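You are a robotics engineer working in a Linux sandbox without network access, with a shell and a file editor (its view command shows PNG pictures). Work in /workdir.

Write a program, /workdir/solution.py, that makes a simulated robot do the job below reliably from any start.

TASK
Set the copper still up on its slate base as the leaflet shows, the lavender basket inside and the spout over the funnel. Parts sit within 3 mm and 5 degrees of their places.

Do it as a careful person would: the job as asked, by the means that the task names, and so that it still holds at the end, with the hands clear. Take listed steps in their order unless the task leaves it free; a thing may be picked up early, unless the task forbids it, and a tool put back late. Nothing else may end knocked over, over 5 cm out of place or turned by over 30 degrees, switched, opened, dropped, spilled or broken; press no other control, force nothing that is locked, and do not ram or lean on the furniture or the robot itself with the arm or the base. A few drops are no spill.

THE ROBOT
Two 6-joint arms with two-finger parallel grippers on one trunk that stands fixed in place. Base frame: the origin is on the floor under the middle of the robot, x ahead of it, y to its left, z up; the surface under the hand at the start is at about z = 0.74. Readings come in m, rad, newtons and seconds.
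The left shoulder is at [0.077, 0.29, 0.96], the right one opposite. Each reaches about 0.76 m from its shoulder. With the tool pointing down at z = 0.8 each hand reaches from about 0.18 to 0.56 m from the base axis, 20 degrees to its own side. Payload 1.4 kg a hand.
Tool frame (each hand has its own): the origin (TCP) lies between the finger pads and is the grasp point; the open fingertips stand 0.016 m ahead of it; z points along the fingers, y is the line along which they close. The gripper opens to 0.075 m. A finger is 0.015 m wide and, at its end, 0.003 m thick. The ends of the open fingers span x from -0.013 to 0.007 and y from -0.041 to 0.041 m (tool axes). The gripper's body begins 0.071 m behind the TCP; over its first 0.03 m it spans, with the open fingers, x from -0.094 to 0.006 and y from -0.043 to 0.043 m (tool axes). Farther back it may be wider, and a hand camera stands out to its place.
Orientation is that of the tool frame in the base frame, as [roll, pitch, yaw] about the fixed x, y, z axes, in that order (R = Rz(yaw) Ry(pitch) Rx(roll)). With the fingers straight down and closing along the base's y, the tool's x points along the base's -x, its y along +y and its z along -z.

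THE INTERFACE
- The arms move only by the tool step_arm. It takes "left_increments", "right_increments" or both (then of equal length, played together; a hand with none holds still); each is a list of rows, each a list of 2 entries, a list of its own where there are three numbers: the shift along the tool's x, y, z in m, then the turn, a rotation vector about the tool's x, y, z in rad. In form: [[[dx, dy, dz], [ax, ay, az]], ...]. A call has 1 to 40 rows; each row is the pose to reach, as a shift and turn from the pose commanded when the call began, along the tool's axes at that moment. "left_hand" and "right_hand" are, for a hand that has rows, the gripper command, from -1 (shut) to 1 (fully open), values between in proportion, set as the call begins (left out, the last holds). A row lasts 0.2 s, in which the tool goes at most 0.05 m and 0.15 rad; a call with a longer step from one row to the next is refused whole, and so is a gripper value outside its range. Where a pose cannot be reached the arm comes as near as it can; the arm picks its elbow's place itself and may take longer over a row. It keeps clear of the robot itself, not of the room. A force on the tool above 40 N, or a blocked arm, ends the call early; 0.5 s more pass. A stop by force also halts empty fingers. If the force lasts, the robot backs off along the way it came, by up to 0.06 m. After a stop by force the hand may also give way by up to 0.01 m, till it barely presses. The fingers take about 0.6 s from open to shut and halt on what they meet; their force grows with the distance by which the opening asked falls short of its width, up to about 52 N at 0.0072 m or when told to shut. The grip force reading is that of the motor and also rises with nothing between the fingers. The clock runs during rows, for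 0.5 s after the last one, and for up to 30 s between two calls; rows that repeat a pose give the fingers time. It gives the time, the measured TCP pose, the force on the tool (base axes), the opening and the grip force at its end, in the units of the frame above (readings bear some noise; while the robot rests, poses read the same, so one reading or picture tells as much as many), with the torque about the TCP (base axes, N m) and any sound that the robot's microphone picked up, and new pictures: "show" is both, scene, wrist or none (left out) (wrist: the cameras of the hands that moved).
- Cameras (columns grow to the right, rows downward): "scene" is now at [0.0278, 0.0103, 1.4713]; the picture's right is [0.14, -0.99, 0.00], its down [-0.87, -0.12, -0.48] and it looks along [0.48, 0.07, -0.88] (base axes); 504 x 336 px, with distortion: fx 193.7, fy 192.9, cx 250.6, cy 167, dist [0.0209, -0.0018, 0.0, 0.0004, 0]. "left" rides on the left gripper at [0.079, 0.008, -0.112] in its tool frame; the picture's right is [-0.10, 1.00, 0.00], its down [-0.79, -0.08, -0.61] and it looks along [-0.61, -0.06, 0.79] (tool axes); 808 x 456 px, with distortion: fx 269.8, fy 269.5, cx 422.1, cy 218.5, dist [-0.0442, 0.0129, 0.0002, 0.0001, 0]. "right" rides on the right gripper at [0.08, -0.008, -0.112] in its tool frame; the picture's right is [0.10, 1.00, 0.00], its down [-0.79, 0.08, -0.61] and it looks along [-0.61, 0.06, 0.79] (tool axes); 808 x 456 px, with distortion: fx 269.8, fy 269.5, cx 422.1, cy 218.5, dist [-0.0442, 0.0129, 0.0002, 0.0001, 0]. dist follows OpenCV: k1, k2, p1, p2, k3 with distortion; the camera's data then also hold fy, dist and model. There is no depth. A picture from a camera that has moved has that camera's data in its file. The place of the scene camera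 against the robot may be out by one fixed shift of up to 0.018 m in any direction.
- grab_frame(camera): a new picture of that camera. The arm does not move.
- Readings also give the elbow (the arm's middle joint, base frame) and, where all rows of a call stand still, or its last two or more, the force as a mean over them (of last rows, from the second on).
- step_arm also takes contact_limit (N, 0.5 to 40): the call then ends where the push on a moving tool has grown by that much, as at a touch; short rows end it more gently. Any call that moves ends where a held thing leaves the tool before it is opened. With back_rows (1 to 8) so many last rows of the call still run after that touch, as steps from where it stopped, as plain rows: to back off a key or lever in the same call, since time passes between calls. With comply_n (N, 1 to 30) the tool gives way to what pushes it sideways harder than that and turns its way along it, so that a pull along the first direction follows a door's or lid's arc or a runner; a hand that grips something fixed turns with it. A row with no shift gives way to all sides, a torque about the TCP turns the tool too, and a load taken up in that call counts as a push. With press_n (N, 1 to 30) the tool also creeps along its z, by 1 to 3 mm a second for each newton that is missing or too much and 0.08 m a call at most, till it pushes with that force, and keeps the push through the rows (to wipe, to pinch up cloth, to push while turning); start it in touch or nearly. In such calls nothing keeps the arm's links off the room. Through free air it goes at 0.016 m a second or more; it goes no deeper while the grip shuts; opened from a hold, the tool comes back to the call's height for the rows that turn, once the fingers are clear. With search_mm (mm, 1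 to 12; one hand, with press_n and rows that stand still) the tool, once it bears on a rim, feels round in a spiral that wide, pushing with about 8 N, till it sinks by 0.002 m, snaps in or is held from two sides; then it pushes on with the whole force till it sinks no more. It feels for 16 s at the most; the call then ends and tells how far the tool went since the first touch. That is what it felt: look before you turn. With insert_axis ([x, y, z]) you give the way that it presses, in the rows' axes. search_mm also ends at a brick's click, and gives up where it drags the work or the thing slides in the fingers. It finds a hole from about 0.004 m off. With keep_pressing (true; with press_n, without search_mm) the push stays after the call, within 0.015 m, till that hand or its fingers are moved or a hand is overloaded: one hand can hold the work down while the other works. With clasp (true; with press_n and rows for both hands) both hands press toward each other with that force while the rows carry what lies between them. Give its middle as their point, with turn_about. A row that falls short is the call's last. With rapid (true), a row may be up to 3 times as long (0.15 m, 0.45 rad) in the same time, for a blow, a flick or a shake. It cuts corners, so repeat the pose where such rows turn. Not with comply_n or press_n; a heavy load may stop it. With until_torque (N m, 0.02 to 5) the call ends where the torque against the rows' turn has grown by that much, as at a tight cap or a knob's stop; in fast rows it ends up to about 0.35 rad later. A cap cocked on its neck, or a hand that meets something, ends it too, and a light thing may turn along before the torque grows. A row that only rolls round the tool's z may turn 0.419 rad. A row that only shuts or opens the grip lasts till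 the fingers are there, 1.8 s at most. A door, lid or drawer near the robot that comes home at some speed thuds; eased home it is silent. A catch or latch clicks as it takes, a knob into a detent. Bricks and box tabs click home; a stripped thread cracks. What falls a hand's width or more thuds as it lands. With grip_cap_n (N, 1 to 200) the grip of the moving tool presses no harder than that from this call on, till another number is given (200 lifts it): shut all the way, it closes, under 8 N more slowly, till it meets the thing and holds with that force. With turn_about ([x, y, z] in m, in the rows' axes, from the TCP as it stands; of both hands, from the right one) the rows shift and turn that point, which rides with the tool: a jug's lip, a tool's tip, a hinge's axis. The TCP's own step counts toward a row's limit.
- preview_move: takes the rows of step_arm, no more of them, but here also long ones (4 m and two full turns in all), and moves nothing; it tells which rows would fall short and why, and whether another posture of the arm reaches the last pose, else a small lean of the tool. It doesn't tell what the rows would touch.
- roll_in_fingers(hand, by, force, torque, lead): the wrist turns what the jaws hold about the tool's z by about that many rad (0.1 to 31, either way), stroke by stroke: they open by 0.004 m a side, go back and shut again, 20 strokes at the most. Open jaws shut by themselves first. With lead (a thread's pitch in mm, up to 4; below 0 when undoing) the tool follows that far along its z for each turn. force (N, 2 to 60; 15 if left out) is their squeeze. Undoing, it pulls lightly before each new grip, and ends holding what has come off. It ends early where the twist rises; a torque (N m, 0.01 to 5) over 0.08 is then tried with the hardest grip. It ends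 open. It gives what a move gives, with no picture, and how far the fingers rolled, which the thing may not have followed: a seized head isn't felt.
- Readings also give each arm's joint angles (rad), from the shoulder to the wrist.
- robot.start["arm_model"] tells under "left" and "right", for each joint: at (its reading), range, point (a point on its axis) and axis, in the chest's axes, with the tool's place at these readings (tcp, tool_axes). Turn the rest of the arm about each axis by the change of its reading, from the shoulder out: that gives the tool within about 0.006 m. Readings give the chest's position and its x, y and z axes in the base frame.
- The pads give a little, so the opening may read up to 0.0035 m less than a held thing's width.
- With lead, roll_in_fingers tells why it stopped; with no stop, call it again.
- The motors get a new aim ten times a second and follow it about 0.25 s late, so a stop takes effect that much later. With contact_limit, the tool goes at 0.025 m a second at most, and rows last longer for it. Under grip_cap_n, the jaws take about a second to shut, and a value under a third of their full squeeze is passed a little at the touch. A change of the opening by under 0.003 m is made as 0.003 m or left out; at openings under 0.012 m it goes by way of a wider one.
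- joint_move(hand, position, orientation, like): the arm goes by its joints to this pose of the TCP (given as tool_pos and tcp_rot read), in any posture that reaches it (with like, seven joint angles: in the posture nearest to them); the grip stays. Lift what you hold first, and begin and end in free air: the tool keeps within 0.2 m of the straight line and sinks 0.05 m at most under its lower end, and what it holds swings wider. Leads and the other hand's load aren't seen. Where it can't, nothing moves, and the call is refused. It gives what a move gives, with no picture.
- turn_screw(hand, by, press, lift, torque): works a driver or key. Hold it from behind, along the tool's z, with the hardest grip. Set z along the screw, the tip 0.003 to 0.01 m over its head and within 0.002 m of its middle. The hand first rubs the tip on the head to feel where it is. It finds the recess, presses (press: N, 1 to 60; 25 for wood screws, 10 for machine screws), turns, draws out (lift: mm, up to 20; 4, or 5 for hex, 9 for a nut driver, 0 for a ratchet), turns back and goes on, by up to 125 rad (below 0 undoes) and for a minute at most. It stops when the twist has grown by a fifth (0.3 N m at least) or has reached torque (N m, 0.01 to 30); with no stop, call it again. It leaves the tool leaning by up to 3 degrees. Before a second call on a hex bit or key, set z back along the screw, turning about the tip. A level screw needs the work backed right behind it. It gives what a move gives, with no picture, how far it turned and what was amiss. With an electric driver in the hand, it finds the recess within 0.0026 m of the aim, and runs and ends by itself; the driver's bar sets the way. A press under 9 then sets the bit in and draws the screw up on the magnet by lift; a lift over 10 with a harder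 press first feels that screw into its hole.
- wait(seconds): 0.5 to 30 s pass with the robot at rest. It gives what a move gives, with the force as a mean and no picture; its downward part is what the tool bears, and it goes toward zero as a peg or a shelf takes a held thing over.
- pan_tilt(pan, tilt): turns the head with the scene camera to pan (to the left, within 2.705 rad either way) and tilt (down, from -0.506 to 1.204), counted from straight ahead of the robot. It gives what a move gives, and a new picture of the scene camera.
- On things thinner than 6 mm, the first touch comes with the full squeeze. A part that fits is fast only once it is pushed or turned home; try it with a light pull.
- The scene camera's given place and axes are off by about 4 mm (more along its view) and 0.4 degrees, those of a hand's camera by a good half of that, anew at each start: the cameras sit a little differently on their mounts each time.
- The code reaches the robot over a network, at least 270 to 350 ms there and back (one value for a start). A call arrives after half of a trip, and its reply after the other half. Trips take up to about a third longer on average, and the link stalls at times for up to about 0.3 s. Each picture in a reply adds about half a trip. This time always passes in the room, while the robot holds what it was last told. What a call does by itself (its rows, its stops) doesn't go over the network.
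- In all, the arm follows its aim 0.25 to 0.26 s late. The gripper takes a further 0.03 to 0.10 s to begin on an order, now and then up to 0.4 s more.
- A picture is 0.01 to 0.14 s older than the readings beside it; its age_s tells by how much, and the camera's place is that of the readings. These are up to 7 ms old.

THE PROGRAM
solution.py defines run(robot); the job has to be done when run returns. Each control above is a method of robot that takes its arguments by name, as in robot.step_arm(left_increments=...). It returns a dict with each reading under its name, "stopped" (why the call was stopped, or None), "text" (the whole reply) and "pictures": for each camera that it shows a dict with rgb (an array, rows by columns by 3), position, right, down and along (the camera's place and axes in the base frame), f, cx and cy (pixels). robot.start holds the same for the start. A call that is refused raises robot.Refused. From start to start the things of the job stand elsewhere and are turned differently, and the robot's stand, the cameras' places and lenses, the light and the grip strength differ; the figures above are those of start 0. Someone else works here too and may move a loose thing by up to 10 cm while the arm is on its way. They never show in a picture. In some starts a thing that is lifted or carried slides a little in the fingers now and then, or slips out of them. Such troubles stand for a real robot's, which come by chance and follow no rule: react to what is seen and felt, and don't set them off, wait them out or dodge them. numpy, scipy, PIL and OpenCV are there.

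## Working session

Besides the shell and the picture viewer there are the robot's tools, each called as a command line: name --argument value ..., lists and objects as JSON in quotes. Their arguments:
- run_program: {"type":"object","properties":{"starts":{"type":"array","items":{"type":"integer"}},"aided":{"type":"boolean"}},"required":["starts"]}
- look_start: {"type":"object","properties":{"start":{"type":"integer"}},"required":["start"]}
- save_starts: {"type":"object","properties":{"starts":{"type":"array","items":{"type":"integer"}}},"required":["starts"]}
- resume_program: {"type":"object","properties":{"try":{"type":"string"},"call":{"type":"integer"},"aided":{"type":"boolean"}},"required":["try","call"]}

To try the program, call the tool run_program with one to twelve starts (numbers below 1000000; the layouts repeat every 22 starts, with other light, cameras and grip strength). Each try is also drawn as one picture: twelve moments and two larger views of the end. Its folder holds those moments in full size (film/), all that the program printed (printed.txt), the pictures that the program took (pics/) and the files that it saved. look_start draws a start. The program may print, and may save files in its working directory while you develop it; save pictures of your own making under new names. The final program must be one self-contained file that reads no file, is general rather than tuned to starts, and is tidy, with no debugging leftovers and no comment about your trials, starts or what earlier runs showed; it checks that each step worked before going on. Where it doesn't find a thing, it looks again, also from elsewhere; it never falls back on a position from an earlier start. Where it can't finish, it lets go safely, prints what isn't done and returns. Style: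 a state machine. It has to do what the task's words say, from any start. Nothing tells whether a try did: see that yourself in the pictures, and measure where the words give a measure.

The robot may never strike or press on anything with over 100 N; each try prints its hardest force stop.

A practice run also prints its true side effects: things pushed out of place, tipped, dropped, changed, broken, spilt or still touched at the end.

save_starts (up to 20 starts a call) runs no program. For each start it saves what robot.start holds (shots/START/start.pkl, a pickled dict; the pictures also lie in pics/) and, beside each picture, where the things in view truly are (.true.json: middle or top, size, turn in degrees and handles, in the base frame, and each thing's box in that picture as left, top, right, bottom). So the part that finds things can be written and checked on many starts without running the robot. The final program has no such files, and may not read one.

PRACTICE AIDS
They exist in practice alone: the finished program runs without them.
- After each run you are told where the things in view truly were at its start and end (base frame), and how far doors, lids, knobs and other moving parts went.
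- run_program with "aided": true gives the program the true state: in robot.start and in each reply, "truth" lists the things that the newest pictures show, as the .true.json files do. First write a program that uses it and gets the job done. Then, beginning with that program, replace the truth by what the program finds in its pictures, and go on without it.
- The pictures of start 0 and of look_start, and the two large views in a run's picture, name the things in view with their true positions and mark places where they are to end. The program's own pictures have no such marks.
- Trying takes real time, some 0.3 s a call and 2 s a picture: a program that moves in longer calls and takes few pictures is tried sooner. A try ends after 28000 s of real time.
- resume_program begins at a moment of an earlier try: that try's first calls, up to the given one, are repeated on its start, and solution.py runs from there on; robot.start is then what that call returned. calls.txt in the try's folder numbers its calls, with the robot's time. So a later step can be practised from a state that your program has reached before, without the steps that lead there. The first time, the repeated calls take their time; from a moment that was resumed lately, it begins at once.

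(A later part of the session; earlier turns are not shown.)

View /workdir/tmp/a.png

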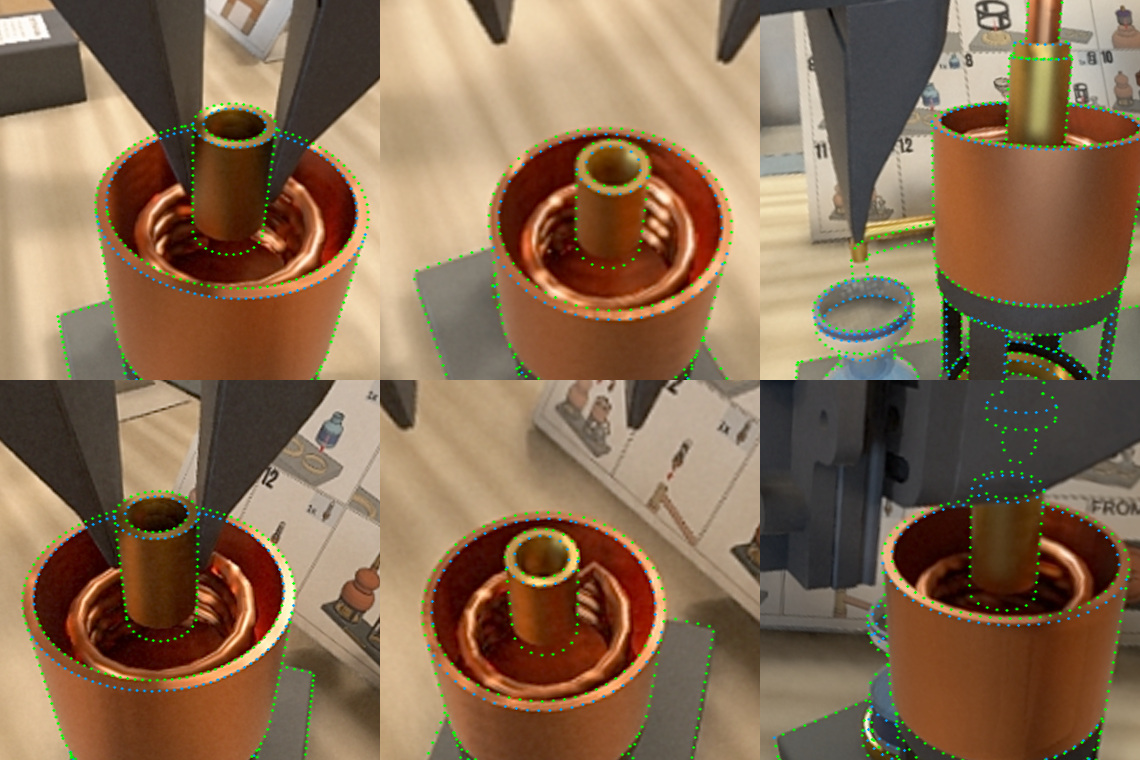

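```bash
cd /workdir && wc -l src/* && cat src/00_head.py src/10_kinematics.py
```

```text
   101 src/00_head.py
   122 src/10_kinematics.py
   154 src/20_mesh.py
    77 src/30_shapes.py
   374 src/40_vision.py
   349 src/50_find.py
   197 src/60_room.py
   299 src/65_plan.py
   149 src/70_motion.py
   466 src/80_job.py
  2288 total
"""Sets up the copper still on its slate base, in the order of the leaflet.

The hand cameras fit known outlines of the parts; the same fit calibrates the soft arms.
A state machine then takes each part through look, plan, pick, carry, seat and check.
"""
import collections
import contextlib
import functools
import itertools

import cv2
import numpy as np
from scipy import ndimage, sparse
from scipy.spatial import cKDTree
from scipy.spatial.distance import cdist
from scipy.spatial.transform import Rotation

MM = 0.001
DEG = np.pi / 180
TABLE_Z = 0.74
DECK_FRONT, DECK_TOP = 0.1566, 0.855
HANDS = ("left", "right")
X, Y, Z = np.eye(3)


# ---------------------------------------------------------------- poses

def turn(vector):
    return cv2.Rodrigues(np.asarray(vector, float))[0]


def turn_vector(R):
    return Rotation.from_matrix(R).as_rotvec()


def rot(axis, angle):
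    """Turns about the x, y or z axis (0, 1, 2), one for each angle."""
    i, j = (axis + 1) % 3, (axis + 2) % 3
    R = np.zeros(np.shape(angle) + (3, 3))
    R[..., axis, axis] = 1
    R[..., i, i] = R[..., j, j] = np.cos(angle)
    R[..., j, i] = np.sin(angle)
    R[..., i, j] = -R[..., j, i]
    return R


rot_x, rot_y, rot_z = (functools.partial(rot, axis) for axis in range(3))


def pose(R=np.eye(3), p=(0, 0, 0)):
    M = np.zeros(np.broadcast_shapes(R.shape[:-2], np.shape(p)[:-1]) + (4, 4))
    M[..., :3, :3], M[..., :3, 3], M[..., 3, 3] = R, p, 1
    return M


def shift(x=0.0, y=0.0, z=0.0):
    return pose(p=(x, y, z))


def inverse(M):
    back = np.swapaxes(M[..., :3, :3], -1, -2)
    return pose(back, -(back @ M[..., :3, 3:])[..., 0])


def apply(M, points):
    """Points carried by one pose, or one set of points (k, 3) carried by each of many poses."""
    if M.ndim > 2:
        return points @ np.swapaxes(M[..., :3, :3], -1, -2) + M[..., None, :3, 3]
    return np.asarray(points) @ M[:3, :3].T + M[:3, 3]


def offset(A, B):
    """The shift and the turn vector, in the room's axes, that take the pose A to the pose B."""
    return np.r_[B[:3, 3] - A[:3, 3], turn_vector(B[:3, :3] @ A[:3, :3].T)]


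def nudged(M, by):
    return pose(turn(by[3:]) @ M[:3, :3], M[:3, 3] + by[:3])


def unit(v):
    return v / (np.linalg.norm(v, axis=-1, keepdims=True) + 1e-12)


def angle_between(a, b):
    return np.arccos(np.clip(unit(a) @ unit(b), -1, 1))


def wrap(a):
    return (a + np.pi) % (2 * np.pi) - np.pi


def heading(v):
    return np.arctan2(v[1], v[0])


def pointing_down(yaw=0.0, pitch=0.0, roll=0.0):
    """Tool axes with the fingers down, then leant by pitch towards the bearing yaw."""
    return rot_z(yaw) @ rot_y(np.pi - pitch) @ rot_z(roll)


# ---------------------------------------------------------------- the arms

SHOULDER = {"left": np.array([0.06, 0.3, 0.96]), "right": np.array([0.06, -0.3, 0.96])}
UPPER_ARM, FOREARM, WRIST = 0.264, np.array([-0.06, 0, 0.245]), 0.074
HAND = np.array([0.044, 0, 0.1663])
JOINT_AXIS = (2, 1, 1, 1, 0, 2)
JOINT_LOW = np.array([-2.58, -1.536, 0.035, -1.536, -1.536, -2.059])
JOINT_HIGH = np.array([2.58, 2.059, 3.054, 1.536, 1.536, 2.059])
LINK_MASS = ((1, 1.2, (0, 0, 0.13)), (2, 0.9, (-0.05, 0, 0.12)), (3, 0.45, (0, 0, 0.06)),
             (4, 0.35, (0, 0, 0)), (5, 0.7, (0.005, 0, 0.07)))
MOUNT = {"left": pose(turn(np.array([-28.44, -31.36, 91.77]) * DEG), (0.0796, 0.0078, -0.1119)),
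         "right": pose(turn(np.array([-30.56, -27.73, 81.10]) * DEG), (0.0796, -0.0078, -0.1123))}


def link_frames(hand, q):
    """For joint angles (..., 6): the frame after each joint, then the tool's."""
    frames = [np.eye(4)]
    for k, origin in enumerate((SHOULDER[hand], (0.02, 0, 0), (0, 0, UPPER_ARM), FOREARM, (0, 0, WRIST), (0, 0, 0))):
        frames.append(frames[-1] @ pose(rot(JOINT_AXIS[k], q[..., k]), origin))
    return frames[1:] + [frames[-1] @ shift(*HAND)]


def forward(hand, q):
    return link_frames(hand, q)[-1]


def solve_joints(hand, M, offsets=0.0):
    """Joint angles for tool poses (..., 4, 4) and how far they stay from every limit (rad)."""
    R = M[..., :3, :3]
    wrist = M[..., :3, 3] - R @ HAND - SHOULDER[hand]
    yaw = np.arctan2(wrist[..., 1], wrist[..., 0])
    c, s = np.cos(yaw)[..., None], np.sin(yaw)[..., None]
    ahead, aside = c * R[..., 0, :] + s * R[..., 1, :], c * R[..., 1, :] - s * R[..., 0, :]
    pitch = np.arctan2(ahead[..., 2], R[..., 2, 2]) % (2 * np.pi)
    x = np.hypot(wrist[..., 0], wrist[..., 1]) - 0.02 - WRIST * np.sin(pitch)
    z = wrist[..., 2] - WRIST * np.cos(pitch)
    length = np.linalg.norm(FOREARM)
    cos_elbow = (x * x + z * z - UPPER_ARM ** 2 - length ** 2) / (2 * UPPER_ARM * length)
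    elbow = np.arccos(np.clip(cos_elbow, -1, 1))
    q1 = np.arctan2(x, z) - np.arctan2(length * np.sin(elbow), UPPER_ARM + length * np.cos(elbow))
    q2 = elbow - np.arctan2(FOREARM[0], FOREARM[2])
    q = np.stack([yaw, q1, q2, pitch - q1 - q2, np.arcsin(np.clip(-aside[..., 2], -1, 1)),
                  np.arctan2(aside[..., 0], aside[..., 1])], -1)
    margin = np.minimum(q - offsets - JOINT_LOW, JOINT_HIGH - q + offsets).min(-1)
    return q, np.minimum(margin, np.where(cos_elbow < 1, elbow - 0.25, 0.75 - cos_elbow))


def joint_twists(frames):
    """Columns: the motion (shift at the origin, turn) that each joint gives to the hand."""
    axes = np.array([F[:3, k] for F, k in zip(frames, JOINT_AXIS)])
    points = np.array([F[:3, 3] for F in frames[:6]])
    return np.hstack([np.cross(points, axes), axes]).T


def weight_torques(frames, masses):
    """The joint torques of weights, given as rows of link, mass and place on that link."""
    twists, torque = joint_twists(frames), np.zeros(6)
    for link, mass, centre in masses:
        weight = -9.81 * mass * Z
        torque[:link + 1] += (np.r_[weight, np.cross(apply(frames[link], centre), weight)] @ twists)[:link + 1]
    return torque


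class Calibration:
    """How an arm truly stands against its readings.

    The values are joint offsets (6), sag per torque (4), the camera's seat (6) and the trunk's (6).
    The play is what the latest picture showed beyond these.
    """

    USUAL = np.r_[np.array([0, 0.5, -0.58, 0.3, 0, 0, 0.04, 0.03, 0.5, 1.36]) * DEG,
                  [0] * 8, -1.8 * MM, 0, -0.8 * DEG, 0]
    SPREAD = np.r_[np.array([0.5, 0.35, 0.4, 2.8, 1.7, 3.3, 0.02, 0.02, 0.1, 0.12]) * DEG,
                   np.array([1.6, 1.6, 4.2]) * MM, [0.22 * DEG] * 3, [1.4 * MM] * 3, [0.07 * DEG] * 3]
    TRUNK_SPREAD = np.array([0, 0, 1.3 * MM, 0.2 * DEG, 0.27 * DEG, 0])
    PLAY = np.array([0.08, 0.05, 0.06, 0.1, 0.1, 0.12]) * DEG
    CHEST = np.array([0, 0, 0.96])
    ZEROED_AT = np.array([0, 0.25, 1.6, np.pi - 1.85, 0, 0])
    STOP_BEYOND = 0.03

    def __init__(self, hand):
        self.hand = hand
        self.values = self.USUAL.copy()
        self.play = np.zeros(6)
        self.payload = ()

    def torques(self, frames):
        return weight_torques(frames, LINK_MASS + self.payload)

    def error(self, q):
        return self.values[:6] + np.r_[0, self.values[6:10], 0] * self.torques(link_frames(self.hand, q))

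    def trunk(self):
        return pose(turn(self.values[19:22]), self.CHEST + self.values[16:19]) @ shift(*-self.CHEST)

    def seat(self):
        """Where the arm of the readings stands: on the trunk, and shifted so that its offsets cancel in one posture."""
        read, true = forward(self.hand, self.ZEROED_AT + np.outer((0, 1), self.values[:6]))[:, :3, 3]
        return self.trunk() @ shift(*read - true)

    def seat_twists(self):
        """Columns: how each joint offset shifts the seat."""
        frames = link_frames(self.hand, self.ZEROED_AT)
        twists = joint_twists(frames)
        return np.vstack([np.cross(frames[-1][:3, 3], twists[3:].T).T - twists[:3], np.zeros((3, 6))])

    def mount(self):
        return MOUNT[self.hand] @ pose(turn(self.values[13:16]), self.values[10:13])

    def frames(self, q, play):
        """The true link frames at the joint readings q."""
        return self.seat() @ np.array(link_frames(self.hand, q + self.error(q) + play))

    def solve(self, M):
        """The true joint angles for true tool poses, and their margin to the readings' limits and the joints' stops."""
        q, margin = solve_joints(self.hand, inverse(self.seat()) @ M, self.values[:6])
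        return q, np.minimum(margin, solve_joints(self.hand, inverse(self.trunk()) @ M)[1] + self.STOP_BEYOND)

    def joints_for(self, M):
        """The joint readings at which the tool truly has the pose M."""
        q = self.solve(M)[0] - self.play
        return q - self.error(q - self.error(q))
```

```bash
cd /workdir && cat src/80_job.py | head -420
```

```text
# ---------------------------------------------------------------- the job

SURVEY = {  # x, y, z of the tool, then yaw, pitch and roll in degrees
    "left": ((0.25, 0.45, 1.0, 10, 0, 5), (0.32, 0.28, 0.94, 20, -15, 0), (0.26, 0.04, 0.96, 35, -10, 30),
             (0.33, 0.08, 0.97, -30, 0, 0), (0.5, 0.07, 0.98, -25, 50, 100), (0.47, 0.22, 0.95, 50, 15, 65),
             (0.48, 0.31, 0.95, -85, -5, 30), (0.47, 0.45, 0.96, 20, 12, 0)),
    "right": ((0.28, -0.32, 1.0, 0, 0, 0), (0.29, -0.24, 0.95, 80, 20, 80), (0.32, -0.18, 0.93, -40, -25, -25),
              (0.26, -0.08, 0.97, 45, -5, 40), (0.46, -0.08, 0.94, 15, 10, 15), (0.46, -0.12, 0.95, 45, 55, -95),
              (0.44, -0.28, 0.95, 85, -15, -25), (0.51, -0.31, 0.94, -10, 10, -30))}
ANY_WAY, ASIDE = ("seat", "table", "air"), ("table",)


class Job:
    """The state machine. Each state is a method that gives the next one."""

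    MOST_SETBACKS, MOST_LOOKS = 10, 14
    NEAR_ENOUGH, TRUE_ENOUGH = 2.2 * MM, 3.2 * DEG

    def __init__(self, robot):
        self.world = World()
        self.things = self.world.things
        self.room = Room(self.world)
        self.planner = Planner(self.world, self.room)
        self.arms = {hand: Arm(robot, self.room, hand) for hand in HANDS}
        self.agenda = None
        self.setbacks = collections.Counter()
        self.missing, self.lowerings = {}, 0
        self.move = self.giver = self.last_view = None

    def run(self):
        state = self.survey
        while state is not None:
            state = self.enter(state)

    def enter(self, state):
        try:
            return state()
        except Trouble as trouble:
            print(f"{self.name}: {trouble}")
            self.setbacks[self.name] += 1
            if state in (self.grasp, self.lift, self.lower):
                self.planner.mishaps[self.arm.hand].append(self.arm.tool)
            return self.recover if self.setbacks[self.name] <= self.MOST_SETBACKS else self.give_up

    @property
    def name(self):
        return self.agenda[0][0] if self.agenda else "the still"

    @property
    def part(self):
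        return self.things[self.name]

    @property
    def arm(self):
        return self.arms[self.move.hand]

    # ------------------------------------------------------------ seeing

    def observe(self, arm, retake=True):
        """Fits an arm's new picture, and notes the things that are not where they were thought to be."""
        world = self.world
        view = self.last_view = arm.view()
        world.age()
        before, doubtful = world.snapshot(), {self.name} & set(world.known())
        for _ in range(2):
            world.restore(before, [view])
            sure = [name for name in world.known() if name not in doubtful]
            world.fit([view], sure, fingers=arm.held() is None, search=True)
            wrong = {name for name in sure if self.things[name].holder is None and misfits(world, view, name)}
            doubtful |= wrong
            if not wrong:
                break
        if retake and doubtful - {self.name}:
            world.restore(before)
            arm.stay(picture=True)
            return self.observe(arm, False)
        for name in sorted(doubtful):
            if not refit(world, view, name):
                self.missing[name] = world.in_room(self.things[name])[:3, 3]
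        arm.calibration.play = view.play.copy()
        for each in self.arms.values():
            each.refresh()
        return view

    def look_at(self, places, weights, earlier=()):
        """Takes a picture of some weighted places, from elsewhere than the earlier views."""
        options = []
        for arm in self.arms.values():
            if arm.hand != self.giver:
                with self.room.arms_parked([other(arm.hand)] if self.giver is None else []):
                    worth, tool = self.planner.lookout(arm.hand, places, weights, arm.gap, arm.load(), earlier)
                options.append((worth * (0.3 if arm.held() is not None else 1.0 if arm.parked() else 1.4), arm, tool))
        _, arm, tool = max(options, key=lambda option: option[0])
        if other(arm.hand) != self.giver:
            self.arms[other(arm.hand)].park()
        arm.travel(tool, picture=True)
        return self.observe(arm)

    def examine(self, names, earlier=()):
        """Takes another picture of some known parts."""
        places = np.vstack([apply(self.world.in_room(self.things[name]), MESHES[name].spheres[::4, :3]) for name in names])
        return self.look_at(places, np.ones(len(places)), earlier)

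    def find(self, name, volume, views, rolls, heights=(TABLE_Z,), guesses=()):
        poses = itertools.chain(guesses, racked(self.world, name), candidates(volume, name, rolls, heights))
        if locate(self.world, views, name, poses):
            self.missing.pop(name, None)
        return name not in self.missing

    def find_all(self, names, volume, views):
        for name in names:
            rolls = likely_rolls(name) if name in SMALL else [0.0]
            self.missing[name] = None
            if not self.find(name, volume, views, rolls):
                self.missing[name] = apply(next(candidates(volume, name, rolls)), MESHES[name].centre)
            elif name not in ("block", "pipe"):
                volume.barred |= volume.footprint(MESHES[name], self.things[name].pose)

    def map_table(self, views):
        """Finds the table's edges, the large parts, then the small ones between them, and what else stands there."""
        fit_afresh(self.world, views)
        views = [view for view in views if not misfits(self.world, view, "base")]
        volume = Volume(views)
        self.room.near_edge, self.room.right_edge = volume.table_edges()
        volume.keep_to_table(self.room.near_edge, self.room.right_edge)
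        volume.barred |= volume.footprint(MESHES["base"], self.things["base"].pose)
        self.find_all(LARGE, volume, views)
        between = Volume(views, self.world.obstacles())
        between.on_table = volume.on_table
        between.barred = ndimage.binary_dilation(volume.large_things(self.world), iterations=2)
        self.find_all(SMALL, between, views)
        fit_afresh(self.world, views)
        self.room.set_clutter(volume.clutter(volume.large_things(self.world)))
        for arm in self.arms.values():
            arm.refresh()

    def seek(self, name):
        """Looks for a thing round its last place, then wherever the table has not yet been seen well."""
        thing, views, last, volume = self.things[name], [], self.missing[name], Volume()
        thing.pose = thing.holder = None
        volume.keep_to_table(self.room.near_edge, self.room.right_edge)
        volume.barred = self.room.heights > Volume.LOW_CLUTTER
        places = np.vstack([self.room.open_places(), last])
        doubt = np.exp(-np.linalg.norm((places - last)[:, :2], axis=1) / 0.06) + 0.01
        at_seat = name in SEATS and np.linalg.norm((self.place(name)[:3, 3] - last)[:2]) < 0.1
        doubt[-1] += 8 * at_seat
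        for _ in range(self.MOST_LOOKS):
            view = self.look_at(places, doubt, views)
            views.append(view)
            volume.add(view, self.world.obstacles(view))
            doubt *= 1 - 0.75 * np.sqrt(sharpness(view.camera, places)) * in_sight(view.eye, places, self.world.obstacles(view))
            guesses = askew(name, self.place(name)) if at_seat and len(views) in (2, 4) else ()
            if len(views) % 2 == 0 and self.find(name, volume, views, likely_rolls(name), (TABLE_Z, TABLE_Z + 18 * MM), guesses):
                self.room.set_clutter(self.room.heights * (volume.barred | ~volume.footprint(thing.mesh, thing.pose, 25 * MM)))
                return
        raise Trouble(f"the {name} is nowhere to be seen")

    def seek_missing(self):
        while self.missing:
            self.seek(next(iter(self.missing)))

    # ------------------------------------------------------------ places

    def place(self, name):
        return self.things["base"].pose @ SEATS[name].pose

    def mouth(self, name):
        """The middle of a part's upper opening."""
        return apply(self.things[name].pose, MESHES[name].corners[:, 2].max() * Z)

    def seat_for(self, goal):
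        """The part's place, shifted to suit what carries it, and with the goal's turn if that is free."""
        ideal, support = self.place(self.name), SEATS[self.name].support
        R = ideal[:3, :3] @ rot_z(nearest_like_spin(self.name, heading(goal[:3, 0]) - heading(ideal[:3, 0])))
        if support == "base":
            return pose(R, ideal[:3, 3])
        mouth = self.mouth(support)
        if self.name == "pipe":
            far = self.mouth("pot")
            R = rot_z(heading(far - mouth))
            return pose(R, (*((mouth + far) / 2 - 0.07 * R[:, 0])[:2], ideal[2, 3]))
        way = (ideal[:3, 3] - mouth)[:2]
        return pose(R, (*mouth[:2] + way * min(1, 0.6 * MM / (np.linalg.norm(way) + 1e-9)), ideal[2, 3]))

    def sits_right(self, name, grace=0.0):
        thing = self.things[name]
        if thing.pose is None or thing.holder is not None or name in self.missing:
            return False
        off = inverse(self.place(name)) @ thing.pose
        yaw = heading(off[:3, 0])
        angle = max(angle_between(off[:3, 2], Z), abs(wrap(yaw - nearest_like_spin(name, yaw))))
        middle = thing.mesh.centre * (name == "pipe", 0, 1)
        return np.linalg.norm(apply(off, middle) - middle) < self.NEAR_ENOUGH * (1 + grace) and angle < self.TRUE_ENOUGH * (1 + grace)

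    def done(self):
        return [name for name in SEATS if self.agenda is not None and (name, ANY_WAY) not in self.agenda]

    def disturbed(self):
        """The parts that were seated and no longer seem to be."""
        return [name for name in self.done() if not self.sits_right(name, 0.5 + 0.12 * self.setbacks[name])]

    def headroom(self, M, least):
        """The rise, from a least one on, at which the part at a pose is free of all around it."""
        for rise in least + np.arange(0, 60, 5) * MM:
            points = apply(shift(z=rise) @ M, self.part.mesh.spheres[:, :3])
            if self.room.distances(points, 0, [self.name]).min() > 11 * MM:
                return rise
        return least

    def farthest_back(self, arm, tool, gap):
        """The pose straight back from a grasp that gives the best overview, if the arm can get there."""
        stops = tool @ pose(p=-np.arange(STANDOFF, 0.12, 0.012)[:, None] * Z)
        free = self.room.clearances(arm.hand, stops, gap, [self.name])[:, 1:].min(1) > 8 * MM
        free &= arm.calibration.solve(stops)[1] > 0.06
        return stops[max(np.cumprod(free).sum() - 1, 0)]

    # ------------------------------------------------------------ states

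    def survey(self):
        """Pictures the table from both hands, calibrates the arms and finds everything."""
        views = []
        for arm in self.arms.values():
            arm.swing(PARK[arm.hand])
        for aside in (0.0, 0.03):
            for arm in self.arms.values():
                for x, y, z, *angles in SURVEY[arm.hand]:
                    with contextlib.suppress(Trouble):
                        arm.swing(pose(pointing_down(*np.radians(angles)), (x - aside, y + aside, z)), picture=True)
                        views.append(arm.view())
                arm.swing(PARK[arm.hand])
            if locate_base(self.world, views):
                self.map_table(views)
                return self.take_stock
        raise Trouble("the slate base is nowhere to be seen")

    def take_stock(self):
        """Finds what the survey missed, and notes the parts that have to be brought out before the still is built."""
        self.seek_missing()
        self.agenda = [(name, ANY_WAY) for name in SEATS]
        for name in SEATS:
            self.things[name].pose = levelled(name, self.things[name].pose)
            step = self.planner.time_to_fetch(name)
            if step is not None:
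                self.agenda.insert(self.agenda.index((step, ANY_WAY)), (name, ASIDE))
        return self.plan

    def plan(self):
        """Chooses the next move."""
        self.seek_missing()
        if self.giver is None and self.disturbed():
            return self.go_back
        if not self.agenda:
            return self.inspect
        ways = self.agenda[0][1] if self.giver is None else ANY_WAY[:2]
        if ways == ANY_WAY and self.sits_right(self.name):
            self.agenda.pop(0)
            return self.plan
        self.part.pose = levelled(self.name, self.part.pose)
        self.move = self.planner.choose(self.name, self.place(self.name), ways, self.giver)
        if self.move is not None:
            return self.approach
        if ways == ASIDE and not self.sits_right(self.name, 3):
            self.agenda.pop(0)
            return self.plan
        self.examine([self.name])
        raise Trouble("no grasp is within reach")

    def approach(self):
        """Comes up to the part in two stages, with a picture at each."""
        arm, grasp, planned = self.arm, self.move.grasp, self.part.pose
        if self.giver is None:
            self.arms[other(arm.hand)].park()
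        arm.travel(self.farthest_back(arm, planned @ grasp["tool"], grasp["gap"]), grasp["gap"], picture=True)
        for near in (False, True):
            if near:
                arm.line(self.part.pose @ grasp["tool"] @ back(STANDOFF), 18 * MM, rest=2, picture=True)
            self.observe(arm)
            corners = self.part.mesh.corners
            moved = np.linalg.norm(apply(self.part.pose, corners) - apply(planned, corners), axis=1).max()
            if self.missing or moved > 7 * MM:
                raise Trouble("things are not as they were")
        return self.grasp

    def grasp(self):
        arm, grasp = self.arm, self.move.grasp
        goal = self.part.pose @ grasp["tool"]
        arm.line(goal, start=goal @ back(STANDOFF - 6 * MM))
        arm.home_in(goal, 1.0 * MM, FINGERTIP, 2)
        if np.linalg.norm(arm.miss(goal, FINGERTIP)) > 3.5 * MM:
            raise Trouble("the fingers met something")
        arm.grip(0.0)
        if not self.gripping(grasp["width"]):
            raise Trouble(f"the fingers shut to {arm.gap / MM:.0f} mm")
        M = inverse(arm.tool) @ self.part.pose
        M[1, 3] -= apply(M, grasp["point"])[1]
        self.world.put(self.name, M, np.r_[np.array([1, 0.6, 1]) * MM, np.array([1.5, 2.5, 1.5]) * DEG], arm.hand, grasp["point"])
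        arm.refresh()
        self.lowerings = 0
        return self.lift

    def gripping(self, width):
        return max(width - 4.5 * MM, 1.5 * MM) < self.arm.gap < width + 3.5 * MM

    def lift(self):
        """Frees the part: from the other hand, or straight up from where it stood."""
        arm = self.arm
        if self.giver is not None:
            giver, self.giver = self.arms[self.giver], None
            giver.grip(giver.gap + 18 * MM)
            giver.line(giver.tool @ back(STANDOFF))
            giver.park()
        else:
            arm.line(shift(z=self.headroom(self.world.in_room(self.part), 28 * MM)) @ arm.tool)
        return self.carry

    def carry(self):
        """Brings the part over its goal and looks at both."""
        arm = self.arm
        for _ in range(3):
            if not self.gripping(self.move.grasp["width"]):
                raise Trouble("the part has left the fingers")
            grasp = self.move.grasp.copy()
            grasp["tool"] = inverse(self.part.pose)
            move = self.planner.outlet(arm.hand, self.name, grasp, self.move.goal, self.move.onto)
            if move is None:
                raise Trouble("the part can't be set down as it is held")
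            self.move = move
            rise = {"seat": self.headroom(move.goal, SEATS[self.name].depth + 12 * MM), "table": 22 * MM, "air": 0}[move.onto]
            arm.travel(shift(z=rise) @ move.goal @ grasp["tool"], picture=True)
            self.observe(arm)
            if self.missing:
                raise Trouble("things are not as they were")
            slid = self.part.pose @ grasp["tool"]
            if np.linalg.norm(turn_vector(slid[:3, :3])) < 6 * DEG:
                break
        return self.offer if self.move.onto == "air" else self.lower

    def offer(self):
        """Holds the part still for the other hand."""
        self.giver = self.move.hand
        self.world.put(self.name, self.world.in_room(self.part), np.repeat([1.5 * MM, 1 * DEG], 3), about=self.move.grasp["point"])
        self.arm.refresh()
        return self.plan

    def lower(self):
        """Lets the part straight down till it rests."""
        arm, onto_seat = self.arm, self.move.onto == "seat"
        self.lowerings += 1
        goal = self.seat_for(self.move.goal) if onto_seat else self.move.goal
        tool, foot = goal @ inverse(self.part.pose), self.part.pose[:3, 3]
        start = shift(z=max(arm.miss(tool, foot)[2], 0)) @ tool
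        entry = shift(z=(SEATS[self.name].depth if onto_seat else 0) + 4 * MM) @ tool
        arm.line(shift(z=3 * MM) @ entry, start=start)
        arm.line(entry)
        arm.home_in(entry, (0.9 if onto_seat else 2) * MM, foot, 4)
        for push in (0.8 * MM, 4 * MM):
            arm.line(shift(z=-push) @ tool, 6 * MM, free=False)
            height = arm.miss(tool, foot)[2]
            if height < 1.8 * MM:
                break
        if onto_seat and height > min(0.6 * SEATS[self.name].depth, 7 * MM):
            raise Trouble(f"it stays {height / MM:.0f} mm above its seat")
        return self.release

    def release(self):
        arm, gap = self.arm, self.move.grasp["gap"]
        arm.relax()
        M = self.world.in_room(self.part)
        arm.grip(gap)
        if self.move.onto == "seat":
            tip = (2.5 if self.name == "funnel" else 0.5) * DEG
            seated = pose(rot_z(heading(M[:3, 0])), (self.seat_for(M)[:3, 3] + (*M[:2, 3], self.place(self.name)[2, 3])) / 2)
            self.world.put(self.name, seated, [1.1 * MM, 1.1 * MM, 0.5 * MM, tip, tip, 1.5 * DEG])
        else:
            self.world.put(self.name, M, np.repeat([2 * MM, 3 * DEG], 3), about=self.part.mesh.centre)
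        arm.refresh()
        arm.line(self.farthest_back(arm, arm.tool, gap), 14 * MM, rest=2, picture=True)
        self.observe(arm)
        return self.check

    def check(self):
        """Goes on if the part sits in its place, or lies where it was to wait."""
        if self.move.onto == "seat":
            grace = 0.12 * self.setbacks[self.name]
            if not self.sits_right(self.name, grace) and not self.missing:
                self.examine([self.name], [self.last_view])
            if not self.sits_right(self.name, grace):
                raise Trouble("it does not sit in its place")
        if self.move.onto == "seat" or self.agenda[0][1] == ASIDE:
            self.agenda.pop(0)
        else:
            self.setbacks[self.name] += 1
        return self.plan

    def go_back(self):
        """Looks again at a disturbed part, and if it is off, has all that covers it taken off and put on again."""
        chain = self.disturbed()[:1]
        self.examine(chain, [self.last_view])
        if chain[0] not in self.disturbed() or self.missing:
            return self.plan
        while SEATS[chain[-1]].cover in self.done():
            chain.append(SEATS[chain[-1]].cover)
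        self.agenda[:0] = [(name, ASIDE) for name in chain[:0:-1] if self.sits_right(name, 4)] + [(name, ANY_WAY) for name in chain]
        self.setbacks[chain[0]] += 1
        raise Trouble(f"the {chain[0]} has left its place")

    def recover(self):
        """Gets the hands free and the picture of things right again after a setback."""
        if self.agenda is None:
            return self.give_up if self.room.heights is None else self.take_stock
        arm = self.arm if self.move is not None else None
        if arm is not None and arm.held() is not None:
            if self.gripping(self.move.grasp["width"]):
                arm.relax()
                arm.line(shift(z=self.headroom(self.world.in_room(self.part), 0)) @ arm.tool)
                self.missing.pop(self.name, None)
                self.seek_missing()
                if self.lowerings >= 2:
                    self.move = self.move._replace(goal=None, onto="table")
                return self.carry
```

```bash
cd /workdir && cat src/80_job.py | tail -n +421
```

```text
            self.missing[self.name] = apply(self.world.in_room(self.part), self.part.mesh.centre)
            self.part.pose = self.part.holder = None
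            arm.refresh()
        if arm is not None and arm.hand != self.giver:
            arm.relax()
            arm.grip(self.move.grasp["gap"])
            if self.room.clearances(arm.hand, arm.tool[None], arm.gap).min() < 12 * MM:
                arm.line(arm.tool @ back(STANDOFF), rest=2, picture=True)
                self.observe(arm)
        return self.plan

    def inspect(self):
        """Looks the finished still over, and takes the hands away."""
        self.examine(["funnel", "flask"], [self.last_view])
        if self.missing or self.disturbed():
            return self.plan
        for arm in self.arms.values():
            arm.park()
        print("The still is set up.")
        return None

    def give_up(self):
        """Sets down what is in the hand, takes the hands away and tells what is left."""
        for arm in self.arms.values():
            with contextlib.suppress(Trouble):
                if arm.held() is not None:
                    self.missing.clear()
                    self.move = self.move._replace(goal=None, onto="table")
                    for state in (self.carry, self.lower):
                        state()
            with contextlib.suppress(Trouble):
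                if arm.held() is not None or arm.hand == self.giver:
                    arm.grip(FULL_GAP)
                    arm.line(arm.tool @ back(STANDOFF))
                arm.park()
        print("Not done: " + ", ".join(name for name in SEATS if name not in self.done() or name in self.disturbed()))


def nearest_like_spin(name, yaw):
    """Of the turns about its axis that leave a part the same, the nearest to a yaw."""
    period = np.pi / 2 if "stand" in name else 2 * np.pi
    return yaw if name in ROUND else period * np.round(yaw / period)


def run(robot):
    Job(robot).run()
```

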